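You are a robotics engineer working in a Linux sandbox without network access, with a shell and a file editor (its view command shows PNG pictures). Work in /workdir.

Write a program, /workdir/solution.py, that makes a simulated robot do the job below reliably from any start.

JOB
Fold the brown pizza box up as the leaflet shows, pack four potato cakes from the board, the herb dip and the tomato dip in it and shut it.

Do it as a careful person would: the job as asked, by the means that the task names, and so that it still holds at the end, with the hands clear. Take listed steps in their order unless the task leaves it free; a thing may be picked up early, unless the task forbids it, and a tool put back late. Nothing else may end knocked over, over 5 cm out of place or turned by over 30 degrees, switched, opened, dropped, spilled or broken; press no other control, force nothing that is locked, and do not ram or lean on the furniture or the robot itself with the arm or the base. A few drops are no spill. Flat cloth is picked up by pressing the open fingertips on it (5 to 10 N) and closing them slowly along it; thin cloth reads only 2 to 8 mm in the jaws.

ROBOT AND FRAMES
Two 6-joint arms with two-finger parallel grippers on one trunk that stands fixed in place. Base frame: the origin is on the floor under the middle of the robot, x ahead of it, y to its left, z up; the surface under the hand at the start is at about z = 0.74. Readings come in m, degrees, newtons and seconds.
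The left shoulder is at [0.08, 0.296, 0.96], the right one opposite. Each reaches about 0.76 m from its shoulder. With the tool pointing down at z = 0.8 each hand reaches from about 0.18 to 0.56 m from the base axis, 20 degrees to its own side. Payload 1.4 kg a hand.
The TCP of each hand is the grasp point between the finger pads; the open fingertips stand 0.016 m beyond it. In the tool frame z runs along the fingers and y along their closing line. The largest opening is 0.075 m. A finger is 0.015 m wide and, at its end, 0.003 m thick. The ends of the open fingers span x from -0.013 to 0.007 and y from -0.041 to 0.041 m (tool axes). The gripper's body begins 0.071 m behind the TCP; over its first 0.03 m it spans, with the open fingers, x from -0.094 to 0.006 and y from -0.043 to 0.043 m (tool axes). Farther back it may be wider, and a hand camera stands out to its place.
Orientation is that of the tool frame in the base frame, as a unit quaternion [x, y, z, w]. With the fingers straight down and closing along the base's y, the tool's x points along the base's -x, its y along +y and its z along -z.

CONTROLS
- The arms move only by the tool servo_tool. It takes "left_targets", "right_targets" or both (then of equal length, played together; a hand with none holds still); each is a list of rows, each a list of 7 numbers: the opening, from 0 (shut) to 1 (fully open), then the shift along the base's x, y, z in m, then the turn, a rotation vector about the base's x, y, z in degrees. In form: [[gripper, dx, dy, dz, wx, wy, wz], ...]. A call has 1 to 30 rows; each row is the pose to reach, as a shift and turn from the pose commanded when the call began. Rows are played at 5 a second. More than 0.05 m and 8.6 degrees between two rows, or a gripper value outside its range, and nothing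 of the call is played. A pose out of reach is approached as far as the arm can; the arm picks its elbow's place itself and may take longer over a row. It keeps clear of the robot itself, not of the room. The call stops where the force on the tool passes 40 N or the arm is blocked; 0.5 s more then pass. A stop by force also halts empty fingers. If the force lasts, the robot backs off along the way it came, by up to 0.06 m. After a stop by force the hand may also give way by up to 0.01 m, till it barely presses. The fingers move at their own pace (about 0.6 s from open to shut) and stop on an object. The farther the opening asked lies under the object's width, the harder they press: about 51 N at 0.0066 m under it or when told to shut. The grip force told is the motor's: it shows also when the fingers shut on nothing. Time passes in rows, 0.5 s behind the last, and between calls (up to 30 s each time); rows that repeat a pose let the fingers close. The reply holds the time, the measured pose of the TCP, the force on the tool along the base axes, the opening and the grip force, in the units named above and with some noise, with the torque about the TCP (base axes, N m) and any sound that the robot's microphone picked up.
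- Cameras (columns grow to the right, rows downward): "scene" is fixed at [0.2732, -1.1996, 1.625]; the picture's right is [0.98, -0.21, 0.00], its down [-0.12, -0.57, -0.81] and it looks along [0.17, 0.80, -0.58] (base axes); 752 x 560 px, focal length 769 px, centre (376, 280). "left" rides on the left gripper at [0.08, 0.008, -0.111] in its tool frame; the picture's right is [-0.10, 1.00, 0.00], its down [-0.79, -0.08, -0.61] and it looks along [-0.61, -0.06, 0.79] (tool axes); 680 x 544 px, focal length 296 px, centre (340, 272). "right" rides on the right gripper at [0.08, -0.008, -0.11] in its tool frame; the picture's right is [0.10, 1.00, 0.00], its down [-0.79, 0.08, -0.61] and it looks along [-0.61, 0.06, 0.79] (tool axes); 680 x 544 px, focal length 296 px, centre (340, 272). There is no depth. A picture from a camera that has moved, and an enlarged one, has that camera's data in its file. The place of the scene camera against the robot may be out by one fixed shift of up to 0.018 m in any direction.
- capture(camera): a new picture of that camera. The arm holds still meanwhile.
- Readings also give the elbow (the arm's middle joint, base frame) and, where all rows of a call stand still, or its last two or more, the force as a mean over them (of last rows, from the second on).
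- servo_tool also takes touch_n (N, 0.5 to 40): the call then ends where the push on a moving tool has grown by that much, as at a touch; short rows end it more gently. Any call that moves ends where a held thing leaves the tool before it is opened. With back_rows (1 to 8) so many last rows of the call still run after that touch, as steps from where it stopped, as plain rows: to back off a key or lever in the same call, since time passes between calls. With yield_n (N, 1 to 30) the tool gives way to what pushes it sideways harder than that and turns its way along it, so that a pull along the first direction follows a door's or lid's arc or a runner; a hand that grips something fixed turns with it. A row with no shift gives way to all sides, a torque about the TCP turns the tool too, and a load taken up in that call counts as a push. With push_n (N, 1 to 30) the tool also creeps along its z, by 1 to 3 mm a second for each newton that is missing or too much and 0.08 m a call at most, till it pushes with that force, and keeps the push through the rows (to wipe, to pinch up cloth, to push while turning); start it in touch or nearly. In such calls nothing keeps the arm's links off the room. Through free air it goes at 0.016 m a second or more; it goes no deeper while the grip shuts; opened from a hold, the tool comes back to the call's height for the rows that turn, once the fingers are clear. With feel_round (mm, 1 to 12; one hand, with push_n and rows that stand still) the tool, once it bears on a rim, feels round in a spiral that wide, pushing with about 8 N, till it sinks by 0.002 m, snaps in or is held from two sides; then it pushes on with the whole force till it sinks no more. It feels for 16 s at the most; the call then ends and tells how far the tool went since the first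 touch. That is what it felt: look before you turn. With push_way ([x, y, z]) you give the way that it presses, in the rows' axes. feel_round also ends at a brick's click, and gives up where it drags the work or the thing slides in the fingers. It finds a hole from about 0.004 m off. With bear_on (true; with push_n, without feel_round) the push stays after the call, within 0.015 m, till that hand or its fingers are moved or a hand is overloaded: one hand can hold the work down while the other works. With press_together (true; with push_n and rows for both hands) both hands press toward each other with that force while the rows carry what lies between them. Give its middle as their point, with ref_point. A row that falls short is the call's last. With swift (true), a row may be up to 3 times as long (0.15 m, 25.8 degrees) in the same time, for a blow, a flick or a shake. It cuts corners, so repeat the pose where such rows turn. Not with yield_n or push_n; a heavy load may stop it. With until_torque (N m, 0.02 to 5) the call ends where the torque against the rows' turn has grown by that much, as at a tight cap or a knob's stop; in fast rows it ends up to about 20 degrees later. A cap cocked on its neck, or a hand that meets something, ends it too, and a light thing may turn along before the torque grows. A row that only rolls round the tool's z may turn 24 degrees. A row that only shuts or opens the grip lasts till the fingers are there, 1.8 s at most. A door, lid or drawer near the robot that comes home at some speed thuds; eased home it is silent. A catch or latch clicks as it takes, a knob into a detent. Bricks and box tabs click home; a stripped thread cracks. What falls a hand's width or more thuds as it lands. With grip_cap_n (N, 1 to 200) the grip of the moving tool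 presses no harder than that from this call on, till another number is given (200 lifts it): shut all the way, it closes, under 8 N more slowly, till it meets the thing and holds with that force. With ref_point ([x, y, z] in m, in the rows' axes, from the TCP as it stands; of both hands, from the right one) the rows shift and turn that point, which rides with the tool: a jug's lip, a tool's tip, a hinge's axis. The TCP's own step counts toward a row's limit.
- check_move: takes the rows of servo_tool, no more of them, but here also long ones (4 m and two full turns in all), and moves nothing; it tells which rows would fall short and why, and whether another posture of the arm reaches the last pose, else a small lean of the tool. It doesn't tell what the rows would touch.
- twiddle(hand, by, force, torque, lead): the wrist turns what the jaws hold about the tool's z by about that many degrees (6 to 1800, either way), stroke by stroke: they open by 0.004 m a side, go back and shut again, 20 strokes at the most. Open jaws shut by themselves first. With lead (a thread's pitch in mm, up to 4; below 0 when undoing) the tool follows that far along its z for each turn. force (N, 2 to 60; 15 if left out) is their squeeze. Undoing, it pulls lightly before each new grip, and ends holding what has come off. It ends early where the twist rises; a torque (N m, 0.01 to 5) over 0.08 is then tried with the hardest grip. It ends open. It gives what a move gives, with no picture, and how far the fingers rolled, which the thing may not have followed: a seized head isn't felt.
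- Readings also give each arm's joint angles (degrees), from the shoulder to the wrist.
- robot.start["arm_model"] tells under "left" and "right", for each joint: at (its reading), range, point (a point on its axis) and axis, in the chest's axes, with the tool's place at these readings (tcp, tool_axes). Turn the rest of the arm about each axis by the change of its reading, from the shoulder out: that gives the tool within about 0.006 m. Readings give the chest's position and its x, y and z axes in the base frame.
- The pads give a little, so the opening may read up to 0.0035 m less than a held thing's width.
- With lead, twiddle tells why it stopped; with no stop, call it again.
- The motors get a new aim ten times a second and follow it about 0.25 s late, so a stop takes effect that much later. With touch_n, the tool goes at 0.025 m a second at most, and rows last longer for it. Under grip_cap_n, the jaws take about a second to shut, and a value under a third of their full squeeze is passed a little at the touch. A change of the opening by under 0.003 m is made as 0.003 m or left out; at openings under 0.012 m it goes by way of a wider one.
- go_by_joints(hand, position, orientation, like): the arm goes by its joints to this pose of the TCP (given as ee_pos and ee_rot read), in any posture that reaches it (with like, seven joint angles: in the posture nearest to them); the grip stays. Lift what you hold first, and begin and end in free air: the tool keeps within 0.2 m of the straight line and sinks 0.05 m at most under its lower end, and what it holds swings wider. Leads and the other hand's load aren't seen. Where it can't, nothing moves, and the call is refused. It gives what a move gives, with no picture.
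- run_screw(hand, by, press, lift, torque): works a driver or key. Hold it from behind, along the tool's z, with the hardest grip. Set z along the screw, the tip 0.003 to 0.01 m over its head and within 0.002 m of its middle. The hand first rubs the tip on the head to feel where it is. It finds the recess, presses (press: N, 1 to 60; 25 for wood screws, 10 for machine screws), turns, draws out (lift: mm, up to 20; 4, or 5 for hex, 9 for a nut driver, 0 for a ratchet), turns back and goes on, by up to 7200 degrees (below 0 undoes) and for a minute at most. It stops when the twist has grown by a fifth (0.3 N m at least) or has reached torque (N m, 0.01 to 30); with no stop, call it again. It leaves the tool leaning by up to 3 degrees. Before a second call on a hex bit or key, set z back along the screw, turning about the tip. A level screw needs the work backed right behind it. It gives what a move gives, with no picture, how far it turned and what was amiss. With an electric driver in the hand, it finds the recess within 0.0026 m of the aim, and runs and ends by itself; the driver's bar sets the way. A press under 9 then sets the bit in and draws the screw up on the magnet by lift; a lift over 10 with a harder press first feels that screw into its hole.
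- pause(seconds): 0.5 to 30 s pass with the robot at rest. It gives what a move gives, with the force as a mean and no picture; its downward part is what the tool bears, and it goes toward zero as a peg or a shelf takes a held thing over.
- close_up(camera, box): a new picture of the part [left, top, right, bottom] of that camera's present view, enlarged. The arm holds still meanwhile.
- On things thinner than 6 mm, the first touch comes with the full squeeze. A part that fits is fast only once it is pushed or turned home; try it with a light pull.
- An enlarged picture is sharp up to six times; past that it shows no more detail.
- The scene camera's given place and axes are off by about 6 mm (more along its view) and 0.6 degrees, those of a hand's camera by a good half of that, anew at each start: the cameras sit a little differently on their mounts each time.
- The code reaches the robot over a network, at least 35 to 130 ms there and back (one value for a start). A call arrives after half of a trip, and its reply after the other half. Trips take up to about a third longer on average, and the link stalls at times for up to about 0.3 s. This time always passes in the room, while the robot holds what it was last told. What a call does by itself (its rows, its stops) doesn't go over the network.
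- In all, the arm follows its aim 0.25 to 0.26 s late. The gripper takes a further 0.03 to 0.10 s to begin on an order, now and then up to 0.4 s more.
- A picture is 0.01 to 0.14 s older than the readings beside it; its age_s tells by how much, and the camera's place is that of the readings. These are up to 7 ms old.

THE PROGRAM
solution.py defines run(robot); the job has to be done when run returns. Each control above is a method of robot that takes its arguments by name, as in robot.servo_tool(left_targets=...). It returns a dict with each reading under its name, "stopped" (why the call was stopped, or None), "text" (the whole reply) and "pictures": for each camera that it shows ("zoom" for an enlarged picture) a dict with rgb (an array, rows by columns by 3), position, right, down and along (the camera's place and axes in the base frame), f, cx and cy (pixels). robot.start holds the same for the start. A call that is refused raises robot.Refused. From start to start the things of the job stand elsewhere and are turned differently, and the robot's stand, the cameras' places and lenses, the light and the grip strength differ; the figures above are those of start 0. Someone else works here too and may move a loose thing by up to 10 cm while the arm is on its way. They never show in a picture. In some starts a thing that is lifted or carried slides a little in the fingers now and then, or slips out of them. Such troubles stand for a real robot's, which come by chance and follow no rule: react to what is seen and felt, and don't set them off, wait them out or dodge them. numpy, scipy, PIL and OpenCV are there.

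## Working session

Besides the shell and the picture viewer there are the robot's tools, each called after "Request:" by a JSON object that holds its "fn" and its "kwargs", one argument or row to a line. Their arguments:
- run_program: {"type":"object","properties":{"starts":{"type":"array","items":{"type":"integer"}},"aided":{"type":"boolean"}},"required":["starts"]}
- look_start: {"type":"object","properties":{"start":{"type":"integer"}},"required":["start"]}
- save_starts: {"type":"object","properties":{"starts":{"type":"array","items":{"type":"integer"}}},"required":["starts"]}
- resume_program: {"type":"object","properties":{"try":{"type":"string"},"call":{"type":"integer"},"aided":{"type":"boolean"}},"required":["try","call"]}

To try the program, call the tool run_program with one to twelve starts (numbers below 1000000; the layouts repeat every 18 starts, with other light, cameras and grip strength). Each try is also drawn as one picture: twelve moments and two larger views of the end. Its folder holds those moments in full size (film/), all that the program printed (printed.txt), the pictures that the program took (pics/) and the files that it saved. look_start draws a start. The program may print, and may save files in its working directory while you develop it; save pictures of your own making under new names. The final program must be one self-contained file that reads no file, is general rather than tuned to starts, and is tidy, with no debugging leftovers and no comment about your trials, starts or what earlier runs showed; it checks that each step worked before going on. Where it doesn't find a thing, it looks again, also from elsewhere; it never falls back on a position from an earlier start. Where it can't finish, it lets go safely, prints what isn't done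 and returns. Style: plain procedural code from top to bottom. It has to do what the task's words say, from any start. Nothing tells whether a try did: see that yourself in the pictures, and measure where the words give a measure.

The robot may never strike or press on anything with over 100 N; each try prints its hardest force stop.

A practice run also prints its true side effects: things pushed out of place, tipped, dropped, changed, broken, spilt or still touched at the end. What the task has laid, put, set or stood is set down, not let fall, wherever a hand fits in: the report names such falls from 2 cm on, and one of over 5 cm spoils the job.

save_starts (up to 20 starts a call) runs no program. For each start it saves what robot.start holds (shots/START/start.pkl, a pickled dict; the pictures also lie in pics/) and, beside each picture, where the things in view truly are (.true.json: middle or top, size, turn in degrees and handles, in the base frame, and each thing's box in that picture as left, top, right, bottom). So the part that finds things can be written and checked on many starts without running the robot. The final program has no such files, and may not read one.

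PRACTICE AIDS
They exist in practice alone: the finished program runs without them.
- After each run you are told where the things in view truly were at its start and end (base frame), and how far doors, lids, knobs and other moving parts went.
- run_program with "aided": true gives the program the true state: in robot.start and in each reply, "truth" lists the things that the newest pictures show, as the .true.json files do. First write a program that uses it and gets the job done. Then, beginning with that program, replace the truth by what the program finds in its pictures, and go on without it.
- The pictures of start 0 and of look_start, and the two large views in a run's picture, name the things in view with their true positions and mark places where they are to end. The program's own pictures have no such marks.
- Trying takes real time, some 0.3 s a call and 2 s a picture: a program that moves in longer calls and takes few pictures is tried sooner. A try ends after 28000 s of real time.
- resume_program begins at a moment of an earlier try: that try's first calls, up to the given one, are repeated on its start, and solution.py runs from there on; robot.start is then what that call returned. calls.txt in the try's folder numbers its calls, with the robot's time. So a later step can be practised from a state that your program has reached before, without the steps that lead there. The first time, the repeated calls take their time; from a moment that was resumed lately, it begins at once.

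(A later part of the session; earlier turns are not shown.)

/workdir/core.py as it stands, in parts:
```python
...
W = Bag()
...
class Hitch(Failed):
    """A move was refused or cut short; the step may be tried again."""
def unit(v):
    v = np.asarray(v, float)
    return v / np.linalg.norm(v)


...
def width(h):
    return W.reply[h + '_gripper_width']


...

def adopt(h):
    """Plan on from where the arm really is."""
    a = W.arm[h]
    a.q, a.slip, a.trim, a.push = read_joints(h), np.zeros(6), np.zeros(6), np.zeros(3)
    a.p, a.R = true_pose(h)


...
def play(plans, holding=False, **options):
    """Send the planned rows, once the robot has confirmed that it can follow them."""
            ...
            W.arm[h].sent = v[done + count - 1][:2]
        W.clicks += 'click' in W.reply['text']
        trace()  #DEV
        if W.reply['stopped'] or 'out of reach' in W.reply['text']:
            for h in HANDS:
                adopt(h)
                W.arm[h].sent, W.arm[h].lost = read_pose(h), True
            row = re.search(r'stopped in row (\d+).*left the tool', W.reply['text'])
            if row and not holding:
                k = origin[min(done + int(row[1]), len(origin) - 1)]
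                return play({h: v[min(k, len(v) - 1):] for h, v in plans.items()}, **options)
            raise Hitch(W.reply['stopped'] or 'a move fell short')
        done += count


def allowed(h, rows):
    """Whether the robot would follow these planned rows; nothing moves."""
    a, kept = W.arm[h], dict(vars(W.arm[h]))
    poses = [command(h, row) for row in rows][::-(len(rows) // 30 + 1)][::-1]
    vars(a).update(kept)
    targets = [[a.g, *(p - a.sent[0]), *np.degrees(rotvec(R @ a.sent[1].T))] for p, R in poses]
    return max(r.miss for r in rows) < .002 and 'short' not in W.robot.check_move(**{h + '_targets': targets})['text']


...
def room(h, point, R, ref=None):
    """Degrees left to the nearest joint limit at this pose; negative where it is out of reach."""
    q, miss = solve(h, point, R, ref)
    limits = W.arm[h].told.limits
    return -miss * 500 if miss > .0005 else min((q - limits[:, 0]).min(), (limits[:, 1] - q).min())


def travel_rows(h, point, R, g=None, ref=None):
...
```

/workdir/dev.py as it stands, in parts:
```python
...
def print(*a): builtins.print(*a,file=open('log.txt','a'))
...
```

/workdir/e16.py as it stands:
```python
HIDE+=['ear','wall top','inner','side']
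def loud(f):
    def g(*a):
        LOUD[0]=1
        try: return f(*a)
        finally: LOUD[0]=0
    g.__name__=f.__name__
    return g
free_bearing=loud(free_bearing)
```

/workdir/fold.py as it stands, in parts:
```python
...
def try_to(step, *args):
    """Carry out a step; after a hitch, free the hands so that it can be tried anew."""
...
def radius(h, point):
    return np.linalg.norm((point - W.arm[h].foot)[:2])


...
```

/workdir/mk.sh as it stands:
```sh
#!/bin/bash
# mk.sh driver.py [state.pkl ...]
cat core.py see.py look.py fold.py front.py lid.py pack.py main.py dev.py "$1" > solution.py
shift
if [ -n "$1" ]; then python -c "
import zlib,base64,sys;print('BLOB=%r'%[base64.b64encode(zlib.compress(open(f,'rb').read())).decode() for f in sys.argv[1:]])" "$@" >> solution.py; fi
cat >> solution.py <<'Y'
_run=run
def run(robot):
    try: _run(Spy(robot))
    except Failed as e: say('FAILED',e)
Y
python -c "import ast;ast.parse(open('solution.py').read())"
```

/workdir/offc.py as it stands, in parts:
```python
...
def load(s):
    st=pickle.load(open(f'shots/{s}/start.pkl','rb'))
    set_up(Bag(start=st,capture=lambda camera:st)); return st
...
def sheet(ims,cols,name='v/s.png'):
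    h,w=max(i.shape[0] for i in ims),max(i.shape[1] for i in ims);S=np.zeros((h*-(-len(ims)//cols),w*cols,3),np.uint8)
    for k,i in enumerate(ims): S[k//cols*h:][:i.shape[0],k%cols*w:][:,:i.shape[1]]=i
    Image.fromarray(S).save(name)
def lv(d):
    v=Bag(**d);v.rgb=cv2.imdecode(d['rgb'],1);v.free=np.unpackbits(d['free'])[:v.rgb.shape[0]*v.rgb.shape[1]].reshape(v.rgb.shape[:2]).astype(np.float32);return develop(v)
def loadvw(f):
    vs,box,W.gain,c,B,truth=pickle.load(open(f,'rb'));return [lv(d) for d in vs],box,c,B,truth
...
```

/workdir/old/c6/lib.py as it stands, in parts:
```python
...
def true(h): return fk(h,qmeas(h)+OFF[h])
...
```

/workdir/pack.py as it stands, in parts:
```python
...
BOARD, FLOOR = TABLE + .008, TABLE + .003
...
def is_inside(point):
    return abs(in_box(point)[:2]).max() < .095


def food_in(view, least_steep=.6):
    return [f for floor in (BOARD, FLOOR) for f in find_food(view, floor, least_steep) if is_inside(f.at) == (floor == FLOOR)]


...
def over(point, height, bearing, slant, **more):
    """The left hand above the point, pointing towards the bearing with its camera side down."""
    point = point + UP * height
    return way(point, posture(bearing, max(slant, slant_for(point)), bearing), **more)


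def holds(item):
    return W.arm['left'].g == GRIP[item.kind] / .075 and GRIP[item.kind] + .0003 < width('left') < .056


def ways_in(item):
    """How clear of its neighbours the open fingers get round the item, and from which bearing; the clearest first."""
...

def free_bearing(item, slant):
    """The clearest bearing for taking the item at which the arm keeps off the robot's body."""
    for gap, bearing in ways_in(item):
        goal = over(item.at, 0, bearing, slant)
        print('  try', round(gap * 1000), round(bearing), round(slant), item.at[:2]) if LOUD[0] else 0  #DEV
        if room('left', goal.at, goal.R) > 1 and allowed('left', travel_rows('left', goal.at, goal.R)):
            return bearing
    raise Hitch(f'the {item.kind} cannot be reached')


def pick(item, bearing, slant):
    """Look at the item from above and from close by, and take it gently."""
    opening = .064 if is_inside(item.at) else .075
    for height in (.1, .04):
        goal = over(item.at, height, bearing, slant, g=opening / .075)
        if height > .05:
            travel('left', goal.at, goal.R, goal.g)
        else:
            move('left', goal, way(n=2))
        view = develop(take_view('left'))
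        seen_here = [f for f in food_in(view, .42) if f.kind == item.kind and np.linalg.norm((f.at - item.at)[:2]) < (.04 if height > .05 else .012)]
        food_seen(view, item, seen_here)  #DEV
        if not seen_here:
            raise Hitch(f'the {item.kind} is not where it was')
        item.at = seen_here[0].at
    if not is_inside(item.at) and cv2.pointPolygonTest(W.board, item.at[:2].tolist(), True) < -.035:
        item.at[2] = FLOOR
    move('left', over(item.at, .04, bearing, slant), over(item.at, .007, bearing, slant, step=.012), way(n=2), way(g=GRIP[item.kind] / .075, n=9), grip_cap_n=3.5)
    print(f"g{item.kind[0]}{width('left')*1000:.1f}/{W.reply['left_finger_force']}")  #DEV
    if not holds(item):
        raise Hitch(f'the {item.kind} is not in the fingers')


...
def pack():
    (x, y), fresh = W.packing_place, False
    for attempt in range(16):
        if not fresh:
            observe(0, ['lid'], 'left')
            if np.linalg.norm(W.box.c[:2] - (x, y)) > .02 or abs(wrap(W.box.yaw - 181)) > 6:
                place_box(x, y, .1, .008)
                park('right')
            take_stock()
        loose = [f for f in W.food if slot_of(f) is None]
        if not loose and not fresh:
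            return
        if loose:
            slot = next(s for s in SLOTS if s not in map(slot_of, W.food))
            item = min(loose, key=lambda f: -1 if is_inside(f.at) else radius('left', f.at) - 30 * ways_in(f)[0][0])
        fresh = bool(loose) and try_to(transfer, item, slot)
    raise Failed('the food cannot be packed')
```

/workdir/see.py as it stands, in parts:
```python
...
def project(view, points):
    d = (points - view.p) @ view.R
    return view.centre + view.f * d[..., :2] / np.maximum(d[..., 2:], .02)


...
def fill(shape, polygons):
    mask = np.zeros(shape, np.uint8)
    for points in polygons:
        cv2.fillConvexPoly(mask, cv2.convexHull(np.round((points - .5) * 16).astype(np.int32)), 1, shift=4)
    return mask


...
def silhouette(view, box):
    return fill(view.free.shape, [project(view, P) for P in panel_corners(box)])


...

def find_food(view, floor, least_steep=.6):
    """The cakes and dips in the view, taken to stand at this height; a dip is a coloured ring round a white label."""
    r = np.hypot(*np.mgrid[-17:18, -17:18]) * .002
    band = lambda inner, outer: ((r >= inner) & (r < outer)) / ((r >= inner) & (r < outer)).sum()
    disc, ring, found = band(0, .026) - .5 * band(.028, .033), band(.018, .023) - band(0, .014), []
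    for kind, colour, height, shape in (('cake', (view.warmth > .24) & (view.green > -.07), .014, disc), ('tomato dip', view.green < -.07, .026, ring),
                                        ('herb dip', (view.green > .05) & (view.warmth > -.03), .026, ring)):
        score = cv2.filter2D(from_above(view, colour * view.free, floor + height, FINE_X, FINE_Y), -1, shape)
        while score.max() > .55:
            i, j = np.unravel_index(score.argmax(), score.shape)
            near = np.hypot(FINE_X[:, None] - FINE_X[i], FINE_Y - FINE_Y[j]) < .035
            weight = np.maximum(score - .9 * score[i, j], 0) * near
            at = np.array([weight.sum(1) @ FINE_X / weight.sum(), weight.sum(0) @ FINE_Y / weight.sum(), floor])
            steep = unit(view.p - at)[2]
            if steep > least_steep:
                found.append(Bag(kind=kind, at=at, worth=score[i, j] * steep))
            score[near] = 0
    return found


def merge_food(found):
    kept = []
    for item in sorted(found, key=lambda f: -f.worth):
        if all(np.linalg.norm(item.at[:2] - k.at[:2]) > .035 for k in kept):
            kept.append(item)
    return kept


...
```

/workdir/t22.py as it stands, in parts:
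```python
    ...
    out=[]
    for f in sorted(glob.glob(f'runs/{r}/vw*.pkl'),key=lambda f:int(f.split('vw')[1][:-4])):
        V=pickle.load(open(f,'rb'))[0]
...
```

```bash
cd /workdir && cat offc.py t23.py; nproc; free -g
```

```text
import pickle,json,time,numpy as np
from PIL import Image
[exec(open(f+'.py').read(),globals()) for f in('core','see','look','fold','front','lid','pack','main')]
np.set_printoptions(precision=3,suppress=True,linewidth=200)
def load(s):
    st=pickle.load(open(f'shots/{s}/start.pkl','rb'))
    set_up(Bag(start=st,capture=lambda camera:st)); return st
def draw(view,box,edges=None,sc=1):
    im=cv2.resize(view.rgb,None,fx=sc,fy=sc,interpolation=cv2.INTER_CUBIC)
    fr=cv2.resize(view.free,None,fx=sc,fy=sc);im[fr<.5]=im[fr<.5]//2+np.array([0,60,0],np.uint8)
    for P in panel_corners(box):
        if ((P-view.p)@view.R[:,2]).min()>.02: cv2.polylines(im,[np.round((project(view,(P[::2]+P[1::2])/2)*sc-.5)*16).astype(np.int32)],True,(0,0,255),1,cv2.LINE_AA,4)
    if edges is not None:
        for u in edges.pixel: cv2.circle(im,tuple(np.round((u*sc-.5)*16).astype(int)),20,(255,0,0),-1,cv2.LINE_AA,4)
    return im
def sheet(ims,cols,name='v/s.png'):
    h,w=max(i.shape[0] for i in ims),max(i.shape[1] for i in ims);S=np.zeros((h*-(-len(ims)//cols),w*cols,3),np.uint8)
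    for k,i in enumerate(ims): S[k//cols*h:][:i.shape[0],k%cols*w:][:,:i.shape[1]]=i
    Image.fromarray(S).save(name)
def lv(d):
    v=Bag(**d);v.rgb=cv2.imdecode(d['rgb'],1);v.free=np.unpackbits(d['free'])[:v.rgb.shape[0]*v.rgb.shape[1]].reshape(v.rgb.shape[:2]).astype(np.float32);return develop(v)
def loadvw(f):
    vs,box,W.gain,c,B,truth=pickle.load(open(f,'rb'));return [lv(d) for d in vs],box,c,B,truth
import glob,os,re as _re
def replay(run,n):
    """state and original views of the observation that ended at call n"""
    caps=[int(l.split()[0]) for l in open(f'runs/{run}/calls.txt') if 'capture' in l]
    pics=sorted(glob.glob(f'runs/{run}/pics/*.png'),key=lambda f:int(os.path.basename(f).split('_')[0]));pics=pics[len(pics)-len(caps):]
    d,g,tr,nv,_=pickle.load(open(f'runs/{run}/st{n}.pkl','rb'));vars(W).update(d);k=caps.index(n);vs=[]
    vw=pickle.load(open(f'runs/{run}/vw{n}.pkl','rb'))
    for f in pics[k+1-len(vw[0]):k+1]:
        j=json.load(open(f[:-3]+'json'));j['rgb']=np.array(Image.open(f).convert('RGB'));cam=f.split('_')[-1][:-4]
        W.robot=Bag(capture=lambda camera:{'pictures':{camera:j}});vs.append(develop(take_view(cam)))
    TN=lambda n:{'flap':'lid flap'}.get(n,n.replace('near','right').replace('far','left').replace('wing','lid wing'))
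    T=new_box(*vw[3][:2],heading(vw[4][:,0])%360,{m:tr.get(TN(m),{}).get('now',0) for m in NAMES[1:]})
    return vs,T
def show(tag,f,T,names=()):
    b=getattr(f,'box',f);print(tag,((b.c-T.c)[:2]*1000).round(),round(b.yaw-T.yaw,1),*[f'{n}={b.angle[n]:.0f}({T.angle[n]:.0f})' for n in names],*([f'{len(f.hits)}/{len(f.tried)}'] if b is not f else []))
exec(open('offc.py').read());load(0)
def stats(v,P,r=.018):
    a=np.linspace(0,6.28,24);pts=np.array([P+[q*np.cos(t),q*np.sin(t),0] for t in a for q in np.linspace(0,r,6)])
    u=project(v,pts);w=sample(v.warmth,u);g=sample(v.green,u);l=sample(v.light,u);fr=sample(v.free,u)
    if fr.mean()<.9: return None
    return np.percentile(w,[10,50,90]),np.median(g),np.median(l)
for f in ['runs/122_start25/vw1181.pkl','runs/122_start22/vw1227.pkl','runs/122_start21/vw1174.pkl']:
  if not os.path.exists(f): continue
  vs,box,c,B,truth=loadvw(f)
  st=pickle.load(open(f.replace('vw','st'),'rb'));G=st[1]
  for v in vs:
    for t in truth:
        if 'cake' in t['name']:
            P=G[0]@[*t['centre'][:2],.74]+G[1]+[0,0,.023];print(f[5:16],'cake',stats(v,P))
    print('card',stats(v,box.c+box.B@[.04,-.04,.003]),stats(v,box.c+box.B@[0,.2,.06]))
2
               total        used        free      shared  buff/cache   available
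Mem:               3           0           2           0           0           3
Swap:              0           0           0
```

```bash
cd /workdir && grep -h -E '^g[cht][0-9]' runs/1[012]*/log.txt | sort | awk '{printf "%s ", $0}' | fold -w 220; echo; python - <<'E'
import json,glob
for s in (0,7,15):
    for t in json.load(open(glob.glob(f'shots/{s}/pics/*scene.true.json')[0])):
        if 'cake' in t['name'] or 'dip' in t['name'] or 'board' in t['name']: print(s,{k:v for k,v in t.items() if k not in('box',)})
E
```

```text
gc39.6/5.6 gc39.8/4.9 gc39.9/4.6 gc40.0/4.6 gc40.6/4.7 gc40.8/4.3 gc40.9/3.0 gc41.2/3.9 gc41.2/4.8 gc41.3/3.3 gc41.8/3.1 gc41.8/3.6 gc41.9/3.6 gc41.9/3.6 gc42.0/2.9 gc42.0/3.6 gc42.0/3.7 gc42.1/2.9 gc42.1/3.3 gc42.1/3.6 
gc42.1/3.8 gc42.5/4.0 gc43.2/2.2 gc43.4/3.0 gc43.4/3.6 gc43.5/2.9 gc43.5/3.2 gc43.5/3.3 gc43.6/2.0 gc43.6/2.7 gc43.6/3.0 gc43.8/2.9 gc44.2/2.3 gc44.4/2.9 gc44.6/2.4 gh44.5/3.5 gh44.5/6.0 gh44.5/6.4 gh44.6/3.6 gh44.6/5.1 
gh44.8/7.3 gh45.0/5.8 gh45.0/6.9 gh45.1/3.8 gt44.3/6.3 gt44.5/6.5 gt44.6/3.9 gt44.6/6.2 gt44.6/6.7 gt44.8/4.7 gt44.8/5.0 gt44.8/5.5 gt44.9/5.9 gt44.9/6.4 Traceback (most recent call last):
  File "<stdin>", line 4, in <module>
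TypeError: string indices must be integers, not 'str'
```

```bash
cd /workdir && grep -n -E '^11(4[0-9]|5[0-9]|6[0-9]|7[0-9]) ' runs/122_start25/calls.txt | cut -c1-220 | sed -n 10,40p; grep -h "left the tool" runs/1[12]*/log.txt | grep EXTRA | cut -c1-100 | wc -l; grep -c "left the tool" runs/1[12]*/log.txt
```

```text
1149:1149 1656.2 s check_move
1150:1150 1659.9 s servo_tool
1151:1151 1659.9 s capture
1152:1152 1660.2 s check_move
1153:1153 1662.3 s servo_tool
1154:1154 1662.4 s capture
1155:1155 1662.6 s check_move
1156:1156 1666.5 s servo_tool
1157:1157 1666.6 s capture
1158:1158 1667.1 s check_move
1159:1159 1667.1 s check_move
1160:1160 1670.7 s servo_tool
1161:1161 1670.7 s capture
1162:1162 1671.1 s check_move
1163:1163 1672.6 s servo_tool
1164:1164 1672.7 s capture
1165:1165 1673.0 s check_move
1166:1166 1678.7 s servo_tool
1167:1167 1678.7 s check_move
1168:1168 1679.5 s servo_tool
1169:1169 1679.5 s check_move
1170:1170 1683.7 s servo_tool
1171:1171 1683.7 s check_move
1172:1172 1685.1 s servo_tool
1173:1173 1685.1 s check_move
1174:1174 1686.1 s servo_tool
1175:1175 1686.8 s go_by_joints
1176:1176 1687.0 s check_move
1177:1177 1689.7 s servo_tool
1178:1178 1689.8 s capture
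1179:1179 1689.9 s check_move
30
runs/110_start13/log.txt:0
runs/111_start13/log.txt:0
runs/112_start3/log.txt:0
runs/113_start3/log.txt:0
runs/114_start5/log.txt:0
runs/115_start17/log.txt:0
runs/116_start5/log.txt:0
runs/117_start5/log.txt:0
runs/118_start17/log.txt:0
runs/119_start20/log.txt:1
runs/119_start21/log.txt:3
runs/119_start22/log.txt:1
runs/119_start23/log.txt:1
runs/119_start25/log.txt:0
runs/119_start28/log.txt:2
runs/119_start30/log.txt:2
runs/119_start32/log.txt:3
runs/119_start33/log.txt:1
runs/119_start34/log.txt:1
runs/120_start23/log.txt:0
runs/121_start34/log.txt:1
runs/122_start21/log.txt:1
runs/122_start22/log.txt:5
runs/122_start23/log.txt:1
runs/122_start25/log.txt:4
runs/122_start28/log.txt:2
runs/122_start30/log.txt:2
runs/122_start33/log.txt:1
```

```bash
cd /workdir && grep -B2 -A2 "left the tool" runs/122*/log.txt | grep -v "^--" | cut -c6-200 | grep -B2 -A1 EXTRA | head -90; python - <<'E'
import json,glob
for s in (0,7):
    j=json.load(open(glob.glob(f'shots/{s}/pics/*scene.true.json')[0]))
    j=j if isinstance(j,list) else [v for v in j.values() if isinstance(v,list)][0]
    for t in j:
        if 'cake' in t['name'] or 'dip' in t['name'] or 'board' in t['name']: print(s,{k:v for k,v in t.items() if k not in('box',)})
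E
```

```text
122_start21/log.txt-stock 1 c39,55:84 c-34,-50:82 c-35,0:71 c-36,56:68 h41,3:91 t39,-54:86
122_start21/log.txt-MARK packing 1174 1696
122_start21/log.txt:1726 EXTRA ['stopped in row 5 (left hand): the held thing left the tool; the commanded pose is now the measured one']
122_start21/log.txt-1747 see1209 @399,-66,182 d-2,1,-0.2 482/550 l=88 bw=91 | bw=89 fw=90 l=93 lf=87
--
122_start22/log.txt-315 see217 @444,-284,178 d0,-3,0.6 242/256 ns=61 | rs=61
122_start22/log.txt-330 see231 @415,-279,179 d0,-2,0.0 261/276 | rs=61
122_start22/log.txt:342 EXTRA ['stopped in row 14 (right hand): the held thing left the tool; the commanded pose is now the measured one']
122_start22/log.txt-357 see252 @462,-281,178 d0,-2,-0.0 274/293 ns=73 | rs=73
--
122_start22/log.txt-stock 3 c-193,-243:83 c-106,-252:82 c-100,-165:74 c-187,-158:70 h-10,-172:83 t-34,-222:83
122_start22/log.txt-gt44.9/6.4
122_start22/log.txt:1534 EXTRA ['stopped in row 7 (left hand): the held thing left the tool; the commanded pose is now the measured one']
122_start22/log.txt:HITCH transfer stopped in row 7 (left hand): the held thing left the tool; the commanded pose is now the measured one
--
122_start22/log.txt-gt44.9/5.9
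122_start22/log.txt-1603 see1098 @388,-108,182 d-2,-3,0.3 58/60 | 
122_start22/log.txt:1624 EXTRA ['stopped in row 15 (left hand): the held thing left the tool; the commanded pose is now the measured one']
122_start22/log.txt-gc39.6/5.6
--
122_start22/log.txt-stock 1 c39,-57:88 c39,0:84 c-33,2:77 c-30,-57:76 h-35,53:75 t39,53:80
122_start22/log.txt-MARK packing 1227 1764
122_start22/log.txt:1793 EXTRA ['stopped in row 4 (left hand): the held thing left the tool; the commanded pose is now the measured one']
122_start22/log.txt-1804 EXTRA ['stopped in row 2 (right hand): the force on the tool passed its limit at 40 N (the readings are from after the stop); the commanded pose is now the measured one']
122_start22/log.txt-HITCH close_lid stopped in row 2 (right hand): the force on the tool passed its limit at 40 N (the readings are from after the stop); the commanded pose is now the me
122_start23/log.txt-stock 1 c40,-53:94 c-31,-51:80 c-30,2:71 c-34,59:66 h37,57:81 t40,3:87
122_start23/log.txt-MARK packing 1169 1773
122_start23/log.txt:1803 EXTRA ['stopped in row 5 (left hand): the held thing left the tool; the commanded pose is now the measured one']
122_start23/log.txt-1826 see1204 @397,-67,182 d-2,0,-0.5 491/553 l=90 bw=90 | bw=89 fw=90 lf=87
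--
122_start25/log.txt-919 see617 @386,-280,182 d2,-1,0.1 183/202 fw=33 iw=38 | fw=35 ls=88 rs=84
122_start25/log.txt-943 see633 @386,-198,182 d3,1,0.0 175/198 | fw=35 ls=88 rs=84
122_start25/log.txt:972 EXTRA ['stopped in row 2 (left hand): the held thing left the tool; the commanded pose is now the measured one']
122_start25/log.txt-984 see673 @384,-191,181 d1,2,0.7 92/168 | fw=90 ls=89 rs=89
122_start25/log.txt-1007 EXTRA ['heard: click, click']
122_start25/log.txt-1654 see1145 @385,-86,180 d1,1,-0.3 350/391 l=-0 bw=32 | 
122_start25/log.txt-stock 3 c-118,-294:92 c-228,-338:77 c-197,-258:75 c-145,-370:62 h-34,56:76 t38,58:81
122_start25/log.txt:1679 EXTRA ['stopped in row 15 (left hand): the held thing left the tool; the commanded pose is now the measured one']
122_start25/log.txt-gc39.9/4.6
122_start25/log.txt:1684 EXTRA ['stopped in row 15 (left hand): the held thing left the tool; the commanded pose is now the measured one']
122_start25/log.txt:HITCH transfer stopped in row 15 (left hand): the held thing left the tool; the commanded pose is now the measured one
--
122_start28/log.txt-1051 see691 @391,-287,182 d1,0,0.2 188/196 iw=35 fw=37 | fw=38 ls=86 rs=83
122_start28/log.txt-1076 see707 @390,-204,182 d1,2,-0.0 184/194 | fw=38 ls=86 rs=83
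122_start28/log.txt:1106 EXTRA ['stopped in row 2 (left hand): the held thing left the tool; the commanded pose is now the measured one']
122_start28/log.txt-1118 see747 @390,-197,182 d1,1,-0.2 85/153 | fw=90 ls=88 rs=88
122_start28/log.txt-1141 EXTRA ['heard: click, click']
122_start28/log.txt-stock 1 c41,-51:89 c35,58:79 c-34,-52:74 c-39,4:66 h37,2:87 t-38,56:70
122_start28/log.txt-MARK packing 1353 1988
122_start28/log.txt:2017 EXTRA ['stopped in row 4 (left hand): the held thing left the tool; the commanded pose is now the measured one']
122_start28/log.txt-2039 see1388 @328,-140,184 d0,1,-0.1 417/477 l=91 bw=89 | bw=88 fw=90 lf=87
--
122_start30/log.txt-361 see243 @424,-285,183 d1,-1,-0.2 248/251 ns=66 | rs=65
122_start30/log.txt-378 see257 @407,-284,183 d1,-1,0.1 231/250 | rs=65
122_start30/log.txt:396 EXTRA ['stopped in row 14 (right hand): the held thing left the tool; the commanded pose is now the measured one']
122_start30/log.txt-413 see282 @432,-285,182 d1,1,-0.4 292/299 ns=76 | rs=76
--
122_start30/log.txt-stock 1 c40,-58:91 c40,1:89 c-30,-49:75 c-32,2:70 h36,57:81 t-35,56:72
122_start30/log.txt-MARK packing 1234 1776
122_start30/log.txt:1805 EXTRA ['stopped in row 5 (left hand): the held thing left the tool; the commanded pose is now the measured one']
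122_start30/log.txt-1827 see1269 @398,-77,186 d1,0,-0.2 452/528 l=96 bw=83 | bw=88 fw=90 lf=85
--
122_start33/log.txt-1032 see700 @384,-281,182 d1,-1,0.7 179/191 fw=37 iw=33 | fw=38 ls=87 rs=82
122_start33/log.txt-1056 see716 @384,-198,182 d1,0,1.0 182/193 | fw=38 ls=87 rs=82
122_start33/log.txt:1084 EXTRA ['stopped in row 2 (left hand): the held thing left the tool; the commanded pose is now the measured one']
122_start33/log.txt-1097 see756 @382,-193,182 d-1,0,0.9 89/164 | fw=90 ls=88 rs=88
122_start33/log.txt-1120 EXTRA ['heard: click, click']
0 {'name': 'potato cake', 'centre': [0.521, 0.133, 0.758], 'size': [0.05, 0.05, 0.021], 'yaw': -109.0, 'tilt': 0, 'foot_top_z': [0.748, 0.769]}
0 {'name': 'potato cake', 'centre': [0.547, 0.215, 0.758], 'size': [0.05, 0.05, 0.021], 'yaw': -39.0, 'tilt': 0, 'foot_top_z': [0.748, 0.769]}
0 {'name': 'potato cake', 'centre': [0.464, 0.244, 0.758], 'size': [0.05, 0.05, 0.021], 'yaw': 101.0, 'tilt': 0, 'foot_top_z': [0.748, 0.769]}
0 {'name': 'potato cake', 'centre': [0.439, 0.162, 0.758], 'size': [0.05, 0.05, 0.021], 'yaw': 31.0, 'tilt': 0, 'foot_top_z': [0.748, 0.769]}
0 {'name': 'herb dip', 'centre': [0.353, 0.19, 0.761], 'size': [0.046, 0.046, 0.026], 'yaw': 71.0, 'tilt': 0, 'foot_top_z': [0.748, 0.774]}
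0 {'name': 'tomato dip', 'centre': [0.381, 0.272, 0.761], 'size': [0.046, 0.046, 0.026], 'yaw': 71.0, 'tilt': 0, 'foot_top_z': [0.748, 0.774]}
0 {'name': 'board', 'centre': [0.45, 0.202, 0.744], 'size': [0.17, 0.27, 0.008], 'yaw': 71.0, 'tilt': 0, 'foot_top_z': [0.74, 0.748]}
7 {'name': 'potato cake', 'centre': [0.532, 0.292, 0.758], 'size': [0.05, 0.05, 0.021], 'yaw': 98.0, 'tilt': 0, 'foot_top_z': [0.748, 0.769]}
7 {'name': 'potato cake', 'centre': [0.503, 0.211, 0.758], 'size': [0.05, 0.05, 0.021], 'yaw': 28.0, 'tilt': 0, 'foot_top_z': [0.748, 0.769]}
7 {'name': 'potato cake', 'centre': [0.584, 0.178, 0.758], 'size': [0.05, 0.05, 0.021], 'yaw': -112.0, 'tilt': 0, 'foot_top_z': [0.748, 0.769]}
7 {'name': 'potato cake', 'centre': [0.614, 0.259, 0.758], 'size': [0.05, 0.05, 0.021], 'yaw': -42.0, 'tilt': 0, 'foot_top_z': [0.748, 0.769]}
7 {'name': 'herb dip', 'centre': [0.418, 0.243, 0.761], 'size': [0.046, 0.046, 0.026], 'yaw': 68.0, 'tilt': 0, 'foot_top_z': [0.748, 0.774]}
7 {'name': 'tomato dip', 'centre': [0.45, 0.323, 0.761], 'size': [0.046, 0.046, 0.026], 'yaw': 68.0, 'tilt': 0, 'foot_top_z': [0.748, 0.774]}
7 {'name': 'board', 'centre': [0.516, 0.251, 0.744], 'size': [0.17, 0.27, 0.008], 'yaw': 68.0, 'tilt': 0, 'foot_top_z': [0.74, 0.748]}
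```

```bash
cd /workdir && python - <<'E'
import re
s=open('core.py').read()
s=s.replace('''def adopt(h):''','''def gripping(h):
    """Whether something keeps the fingers from the opening that was asked for."""
    return W.reply[h + '_finger_force'] > 2.5 or width(h) > W.arm[h].g * .075 + .0015


def adopt(h):''')
s=s.replace('''            if row and not holding:
                k = origin[min(done + int(row[1]), len(origin) - 1)]
                return play({h: v[min(k, len(v) - 1):] for h, v in plans.items()}, **options)''','''            if row and (not holding or all(map(gripping, plans))):
                k = origin[min(done + int(row[1]), len(origin) - 1)]
                return play({h: v[min(k, len(v) - 1):] for h, v in plans.items()}, holding, **options)''')
open('core.py','w').write(s)
s=open('pack.py').read()
s=s.replace('''GRIP[item.kind] + .0003 < width('left') < .056''','''gripping('left') and width('left') < .056''')
open('pack.py','w').write(s)
E
cat > t24.py <<'E'
exec(open('offc.py').read());load(0)
import sys
src=open('see.py').read()
def variant(expr):
    a=src.index('def find_food');b=src.index('def merge_food');g=dict(globals());exec(src[a:b].replace("(view.warmth > .24)",expr),g);return g['find_food']
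V={'old':find_food,'a':variant("(view.warmth > np.interp(view.light, (190, 235), (.24, .18)))"),'b':variant("(view.warmth > np.interp(view.light, (200, 240), (.23, .165)))")}
tot={k:[0,0,0.] for k in V}
for run in sorted(glob.glob('runs/122_*')+glob.glob('runs/119_start20')+glob.glob('runs/119_start32')+glob.glob('runs/121*')):
    for f in sorted(glob.glob(run+'/vw*.pkl'),key=lambda f:int(f.split('vw')[1][:-4]))[-12:]:
        vs,box,c,B,truth=loadvw(f);G=pickle.load(open(f.replace('vw','st'),'rb'));TRU=G[1]
        P=[TRU[0]@[*t['centre'][:2],.74]+TRU[1] for t in truth if 'cake' in t['name']]
        W.box=box
        for v in vs:
            r={}
            for k,ff in V.items():
                F=[x for fl in (BOARD,FLOOR) for x in ff(v,fl,.42) if is_inside(x.at)==(fl==FLOOR) and x.kind=='cake']
                good=[x for x in F if P and min(np.linalg.norm((x.at-p)[:2]) for p in P)<.012]
                tot[k][0]+=len(good);tot[k][1]+=len(F)-len(good);tot[k][2]+=sum(x.worth for x in good);r[k]=(len(good),len(F)-len(good))
            if len(set(r.values()))>1: print(f,r)
print(tot)
E
python t24.py 2>&1 | tail -30; sed -n 1236,1262p runs/122_start22/calls.txt | grep -v check | tr '\n' ';'
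```

```text
runs/121_start34/vw1243.pkl {'old': (1, 0), 'a': (1, 0), 'b': (1, 1)}
runs/122_start21/vw993.pkl {'old': (2, 0), 'a': (2, 0), 'b': (2, 1)}
runs/122_start21/vw1028.pkl {'old': (1, 0), 'a': (1, 1), 'b': (1, 0)}
runs/122_start21/vw1060.pkl {'old': (0, 5), 'a': (0, 5), 'b': (0, 4)}
runs/122_start21/vw1079.pkl {'old': (1, 2), 'a': (1, 2), 'b': (1, 3)}
runs/122_start21/vw1136.pkl {'old': (2, 1), 'a': (2, 1), 'b': (2, 2)}
runs/122_start22/vw1079.pkl {'old': (0, 0), 'a': (0, 0), 'b': (0, 1)}
runs/122_start23/vw960.pkl {'old': (2, 1), 'a': (2, 1), 'b': (2, 2)}
runs/122_start23/vw1002.pkl {'old': (1, 0), 'a': (1, 0), 'b': (1, 1)}
runs/122_start25/vw1068.pkl {'old': (1, 0), 'a': (1, 0), 'b': (1, 1)}
runs/122_start25/vw1181.pkl {'old': (0, 0), 'a': (1, 0), 'b': (1, 0)}
runs/122_start28/vw1182.pkl {'old': (0, 1), 'a': (0, 1), 'b': (0, 2)}
runs/122_start28/vw1190.pkl {'old': (0, 0), 'a': (0, 0), 'b': (0, 1)}
runs/122_start30/vw1088.pkl {'old': (2, 1), 'a': (2, 1), 'b': (2, 2)}
runs/122_start30/vw1088.pkl {'old': (0, 0), 'a': (0, 0), 'b': (0, 1)}
runs/122_start30/vw1096.pkl {'old': (0, 0), 'a': (0, 0), 'b': (0, 1)}
runs/122_start30/vw1096.pkl {'old': (2, 0), 'a': (2, 0), 'b': (2, 1)}
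runs/122_start30/vw1120.pkl {'old': (0, 0), 'a': (0, 0), 'b': (0, 2)}
runs/122_start30/vw1158.pkl {'old': (0, 3), 'a': (0, 3), 'b': (0, 4)}
runs/122_start30/vw1228.pkl {'old': (4, 0), 'a': (4, 0), 'b': (4, 1)}
runs/122_start33/vw1242.pkl {'old': (0, 2), 'a': (0, 2), 'b': (0, 3)}
runs/122_start33/vw1272.pkl {'old': (0, 1), 'a': (0, 1), 'b': (0, 2)}
runs/122_start33/vw1362.pkl {'old': (0, 1), 'a': (0, 1), 'b': (0, 2)}
runs/122_start33/vw1419.pkl {'old': (0, 2), 'a': (0, 2), 'b': (0, 3)}
runs/122_start33/vw1449.pkl {'old': (0, 1), 'a': (0, 1), 'b': (0, 2)}
runs/122_start33/vw1479.pkl {'old': (0, 1), 'a': (0, 1), 'b': (0, 2)}
runs/122_start33/vw1509.pkl {'old': (0, 2), 'a': (0, 2), 'b': (0, 3)}
runs/122_start33/vw1539.pkl {'old': (0, 1), 'a': (0, 1), 'b': (0, 2)}
runs/122_start33/vw1569.pkl {'old': (0, 2), 'a': (0, 2), 'b': (0, 3)}
{'old': [159, 99, np.float64(101.292908404731)], 'a': [160, 100, np.float64(102.7420945380788)], 'b': [160, 145, np.float64(103.089463716076)]}
1236 1780.7 s servo_tool;1238 1782.8 s servo_tool;1240 1785.8 s servo_tool;1242 1789.2 s servo_tool;1244 1791.3 s servo_tool;1246 1793.2 s servo_tool;1248 1795.3 s servo_tool;1250 1797.5 s servo_tool;1252 1800.0 s servo_tool;1254 1802.3 s servo_tool;1256 1803.5 s servo_tool;1258 1804.9 s servo_tool;1260 1806.2 s servo_tool;1262 1808.1 s servo_tool;
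```

```bash
cd /workdir && cat > t25.py <<'E'
exec(open('offc.py').read());load(0)
ims=[]
for f,k in [('runs/122_start25/vw1181.pkl',None),('runs/122_start21/vw1028.pkl',None),('runs/122_start30/vw1120.pkl',None)]:
    vs,box,c,B,truth=loadvw(f)
    for v in vs:
        m=(v.warmth > np.interp(v.light, (190, 235), (.24, .18)))&(v.green>-.07)
        im=v.rgb.copy();e=cv2.morphologyEx(m.astype(np.uint8),cv2.MORPH_GRADIENT,np.ones((2,2),np.uint8))>0;im[e]=(0,0,255)
        ims.append(cv2.resize(im,None,fx=.7,fy=.7,interpolation=cv2.INTER_AREA))
sheet(ims,3)
E
python t25.py
```

```text
(no output)
```

View /workdir/v/s.png

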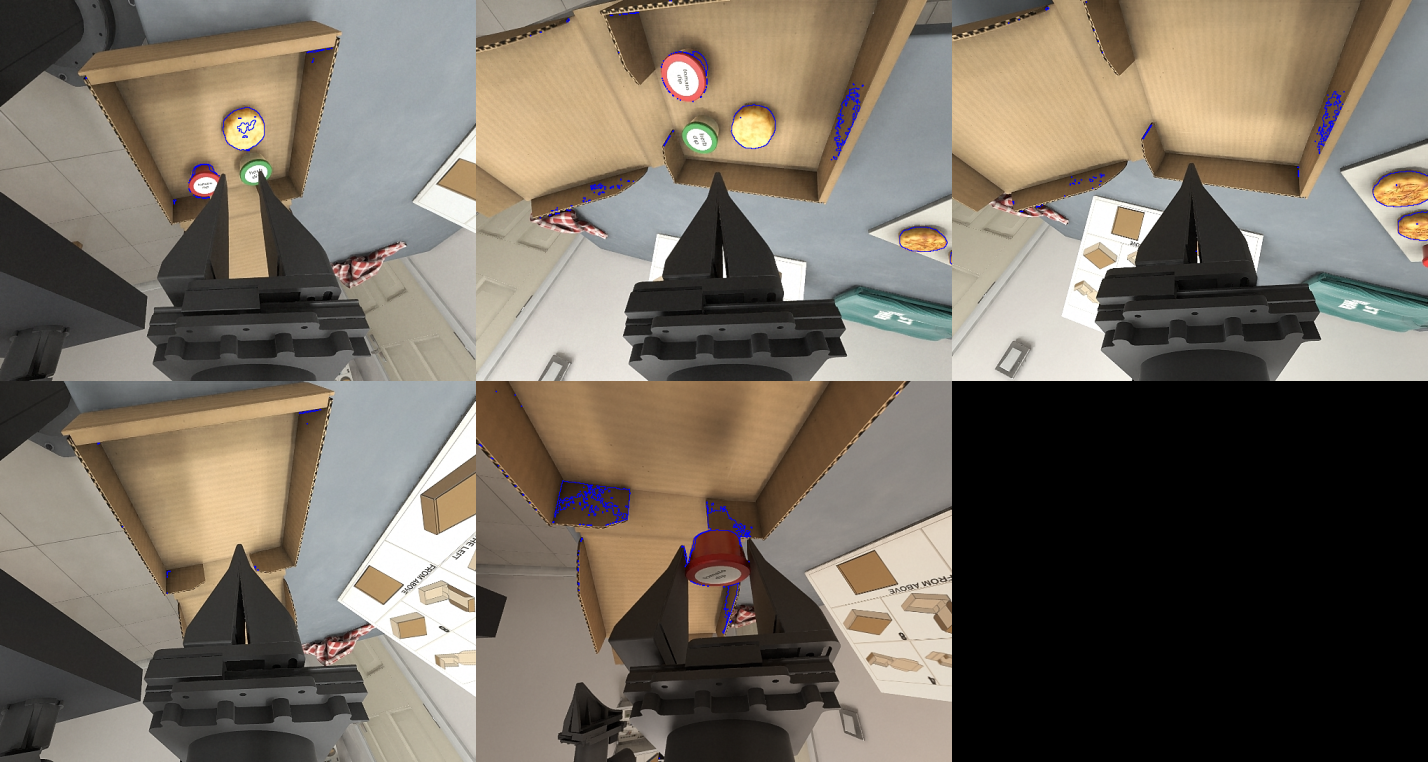

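```bash
cd /workdir && cat > t26.py <<'E'
exec(open('offc.py').read());load(0)
H={k:np.zeros((64,100)) for k in('cake','card')}
def add(k,l,w): H[k]+=np.histogram2d(l,w,(64,100),((0,256),(0,.5)))[0]
for run in sorted(glob.glob('runs/122_*')+glob.glob('runs/119_start20')+glob.glob('runs/119_start32')+glob.glob('runs/121*')+glob.glob('runs/11[1358]*')):
    for f in sorted(glob.glob(run+'/fv*.pkl'),key=lambda f:int(f.split('fv')[1][:-4]))[:20]:
        d,box,W.gain=pickle.load(open(f,'rb'));v=lv(d);W.box=box
        F=food_in(v,.42);ex=np.zeros(v.free.shape,np.uint8)
        for x in F:
            a=np.linspace(0,6.28,16);circ=lambda r,z:project(v,x.at+np.c_[r*np.cos(a),r*np.sin(a),a*0+z])
            ex|=fill(ex.shape,[np.r_[circ(.032,0),circ(.032,.028)]])
            if x.kind=='cake' and x.worth>.5:
                m=(fill(ex.shape,[circ(.019,.02)])>0)&(v.free>.5);add('cake',v.light[m],v.warmth[m])
        m=(cv2.erode(silhouette(v,box),np.ones((9,9)))>0)&(ex==0)&(v.free>.5);add('card',v.light[m],v.warmth[m])
for i in range(4,64,4):
    o=[]
    for k,q in(('cake',(.02,.1,.5)),('card',(.5,.9,.99))):
        h=H[k][i:i+4].sum(0);c=np.cumsum(h)/max(1,h.sum());o.append(f"{k} n={h.sum()/1000:.0f}k "+' '.join('%.3f'%(np.searchsorted(c,x)*.005) for x in q))
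    print(i*4+8,*o,sep=' | ')
E
python t26.py
```

```text
24 | cake n=0k 0.245 0.360 0.405 | card n=39k 0.220 0.255 0.285
40 | cake n=0k 0.185 0.260 0.335 | card n=311k 0.200 0.235 0.260
56 | cake n=3k 0.260 0.305 0.345 | card n=809k 0.200 0.225 0.240
72 | cake n=17k 0.270 0.305 0.345 | card n=1077k 0.195 0.215 0.235
88 | cake n=53k 0.265 0.295 0.335 | card n=767k 0.190 0.210 0.225
104 | cake n=86k 0.260 0.285 0.325 | card n=530k 0.170 0.200 0.220
120 | cake n=103k 0.255 0.275 0.315 | card n=729k 0.165 0.180 0.195
136 | cake n=100k 0.250 0.270 0.305 | card n=740k 0.160 0.175 0.185
152 | cake n=80k 0.245 0.265 0.295 | card n=630k 0.160 0.170 0.180
168 | cake n=51k 0.235 0.255 0.285 | card n=418k 0.160 0.165 0.180
184 | cake n=23k 0.225 0.240 0.275 | card n=234k 0.155 0.160 0.175
200 | cake n=9k 0.220 0.230 0.270 | card n=84k 0.150 0.155 0.160
216 | cake n=3k 0.210 0.225 0.265 | card n=5k 0.150 0.155 0.275
232 | cake n=0k 0.210 0.225 0.270 | card n=1k 0.010 0.040 0.270
248 | cake n=0k 0.230 0.230 0.255 | card n=1k 0.005 0.020 0.035
```

```bash
cd /workdir && python - <<'E'
s=open('see.py').read()
s=s.replace("(view.warmth > .24) & (view.green > -.07)","(view.warmth > .28 - view.light / 2300) & (view.green > -.07)")
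open('see.py','w').write(s)
s=open('pack.py').read()
a=s.index('def free_bearing');b=s.index('def pick(')
s=s[:a]+'''def free_bearing(item, slant):
    """The clearest bearing for taking the item at which the arm keeps off the robot's body, with room to spare."""
    for gap, bearing in ways_in(item):
        goal = over(item.at - unit(item.at * [1, 1, 0]) * .015, 0, bearing, slant)
        print('  try', round(gap * 1000), round(bearing), round(slant), item.at[:2]) if LOUD[0] else 0  #DEV
        if gap > -1 and room('left', goal.at, goal.R) > 1 and allowed('left', travel_rows('left', goal.at, goal.R, 1)):
            return bearing
    raise Hitch(f'the {item.kind} cannot be reached')


'''+s[b:]
s=s.replace('''    (x, y), fresh = W.packing_place, False
    for attempt in range(16):''','''    (x, y), fresh, hitches = W.packing_place, False, 0
    for attempt in range(20):''')
s=s.replace('''            item = min(loose, key=lambda f: -1 if is_inside(f.at) else radius('left', f.at) - 30 * ways_in(f)[0][0])
        fresh = bool(loose) and try_to(transfer, item, slot)
''','''            loose.sort(key=lambda f: -1 if is_inside(f.at) else radius('left', f.at) - 30 * ways_in(f)[0][0])
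        fresh = bool(loose) and try_to(transfer, loose[0 if is_inside(loose[0].at) else hitches // 2 % len(loose)], slot)
        hitches = 0 if fresh else hitches + 1
''')
open('pack.py','w').write(s)
s=open('core.py').read()
s=s.replace('''    targets = [[a.g, *(p - a.sent[0])''','''    targets = [[rows[-1].g, *(p - a.sent[0])''')
open('core.py','w').write(s)
E
./mk.sh e16.py runs/122_start33/st1125.pkl runs/122_start25/st1070.pkl
```

```text
(no output)
```

Request:
{"fn": "resume_program", "kwargs": {
  "try": "122_start33",
  "call": 1125,
  "aided": true
}}

```text
start 33: the program ran to its end; ended at 1877 s after 187 calls; force stops 1, the hardest at 40 N; side effects: none; picture: runs/123_start33/film.png
truly, at the start (base frame, m): brown pizza box middle [0.441, -0.233, 0.741], turned 154.0 degrees; potato cake middle [0.496, 0.166, 0.758], turned -61.0 degrees; brown pizza box inside top [0.441, -0.234, 0.743], turned 154.0 degrees; potato cake middle [0.453, 0.241, 0.758], turned 9.0 degrees; potato cake middle [0.419, 0.125, 0.758], turned 79.0 degrees; potato cake middle [0.375, 0.199, 0.758], turned 149.0 degrees; herb dip middle [0.34, 0.08, 0.761], turned 119.0 degrees; tomato dip middle [0.298, 0.156, 0.761], turned 119.0 degrees; brown pizza box right front ear middle [0.389, -0.064, 0.741], turned to -0.0 degrees (shut 90.0, open 0.0); brown pizza box right side middle [0.332, -0.178, 0.741], turned to 0.0 degrees (shut 90.0, open 0.0); board middle [0.396, 0.161, 0.744], turned 119.0 degrees; brown pizza box right back ear middle [0.276, -0.292, 0.741], turned to 0.0 degrees (shut 90.0, open 0.0); brown pizza box front wall middle [0.498, -0.119, 0.741], turned to -0.0 degrees (shut 90.0, open 0.0); brown pizza box wall top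 middle [0.511, -0.093, 0.741], turned to -0.0 degrees (shut 90.0, open 0.0); brown pizza box inner wall middle [0.523, -0.068, 0.741], turned to 0.0 degrees (shut 90.0, open 0.0); brown pizza box back wall middle [0.385, -0.347, 0.741], turned to -0.0 degrees (shut 90.0, open 0.0)
truly, at the end (base frame, m): board middle [0.397, 0.168, 0.744], turned 117.0 degrees; brown pizza box wall top middle [0.392, 0.031, 0.801], turned to 86.1 degrees (shut 90.0, open 0.0); brown pizza box front wall middle [0.392, 0.036, 0.775], turned to 89.5 degrees (shut 90.0, open 0.0)
truly, parts that move: brown pizza box right front ear turns from 90 (shut) to 0 (open) degrees: -0 at the start, -0.8 to 164.2 on the way, 89.6 at the end; brown pizza box right side turns from 90 (shut) to 0 (open) degrees: 0 at the start, 0 to 128.2 on the way, 89.9 at the end; brown pizza box right back ear turns from 90 (shut) to 0 (open) degrees: 0 at the start, -0.2 to 162.8 on the way, 89.5 at the end; brown pizza box front wall turns from 90 (shut) to 0 (open) degrees: -0 at the start, -1 to 90.7 on the way, 89.5 at the end; brown pizza box wall top turns from 90 (shut) to 0 (open) degrees: -0 at the start, -0 to 89 on the way, 86.1 at the end; brown pizza box inner wall turns from 90 (shut) to 0 (open) degrees: 0 at the start, -1.5 to 121.2 on the way, 94.2 at the end; brown pizza box back wall turns from 90 (shut) to 0 (open) degrees: -0 at the start, -0.9 to 90.5 on the way, 87.6 at the end; brown pizza box lid flap turns from 90 (shut) to 0 (open) degrees: 0 at the start, 0 to 100.9 on the way, 84.1 at the end
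packing 1271; box 1307;
```

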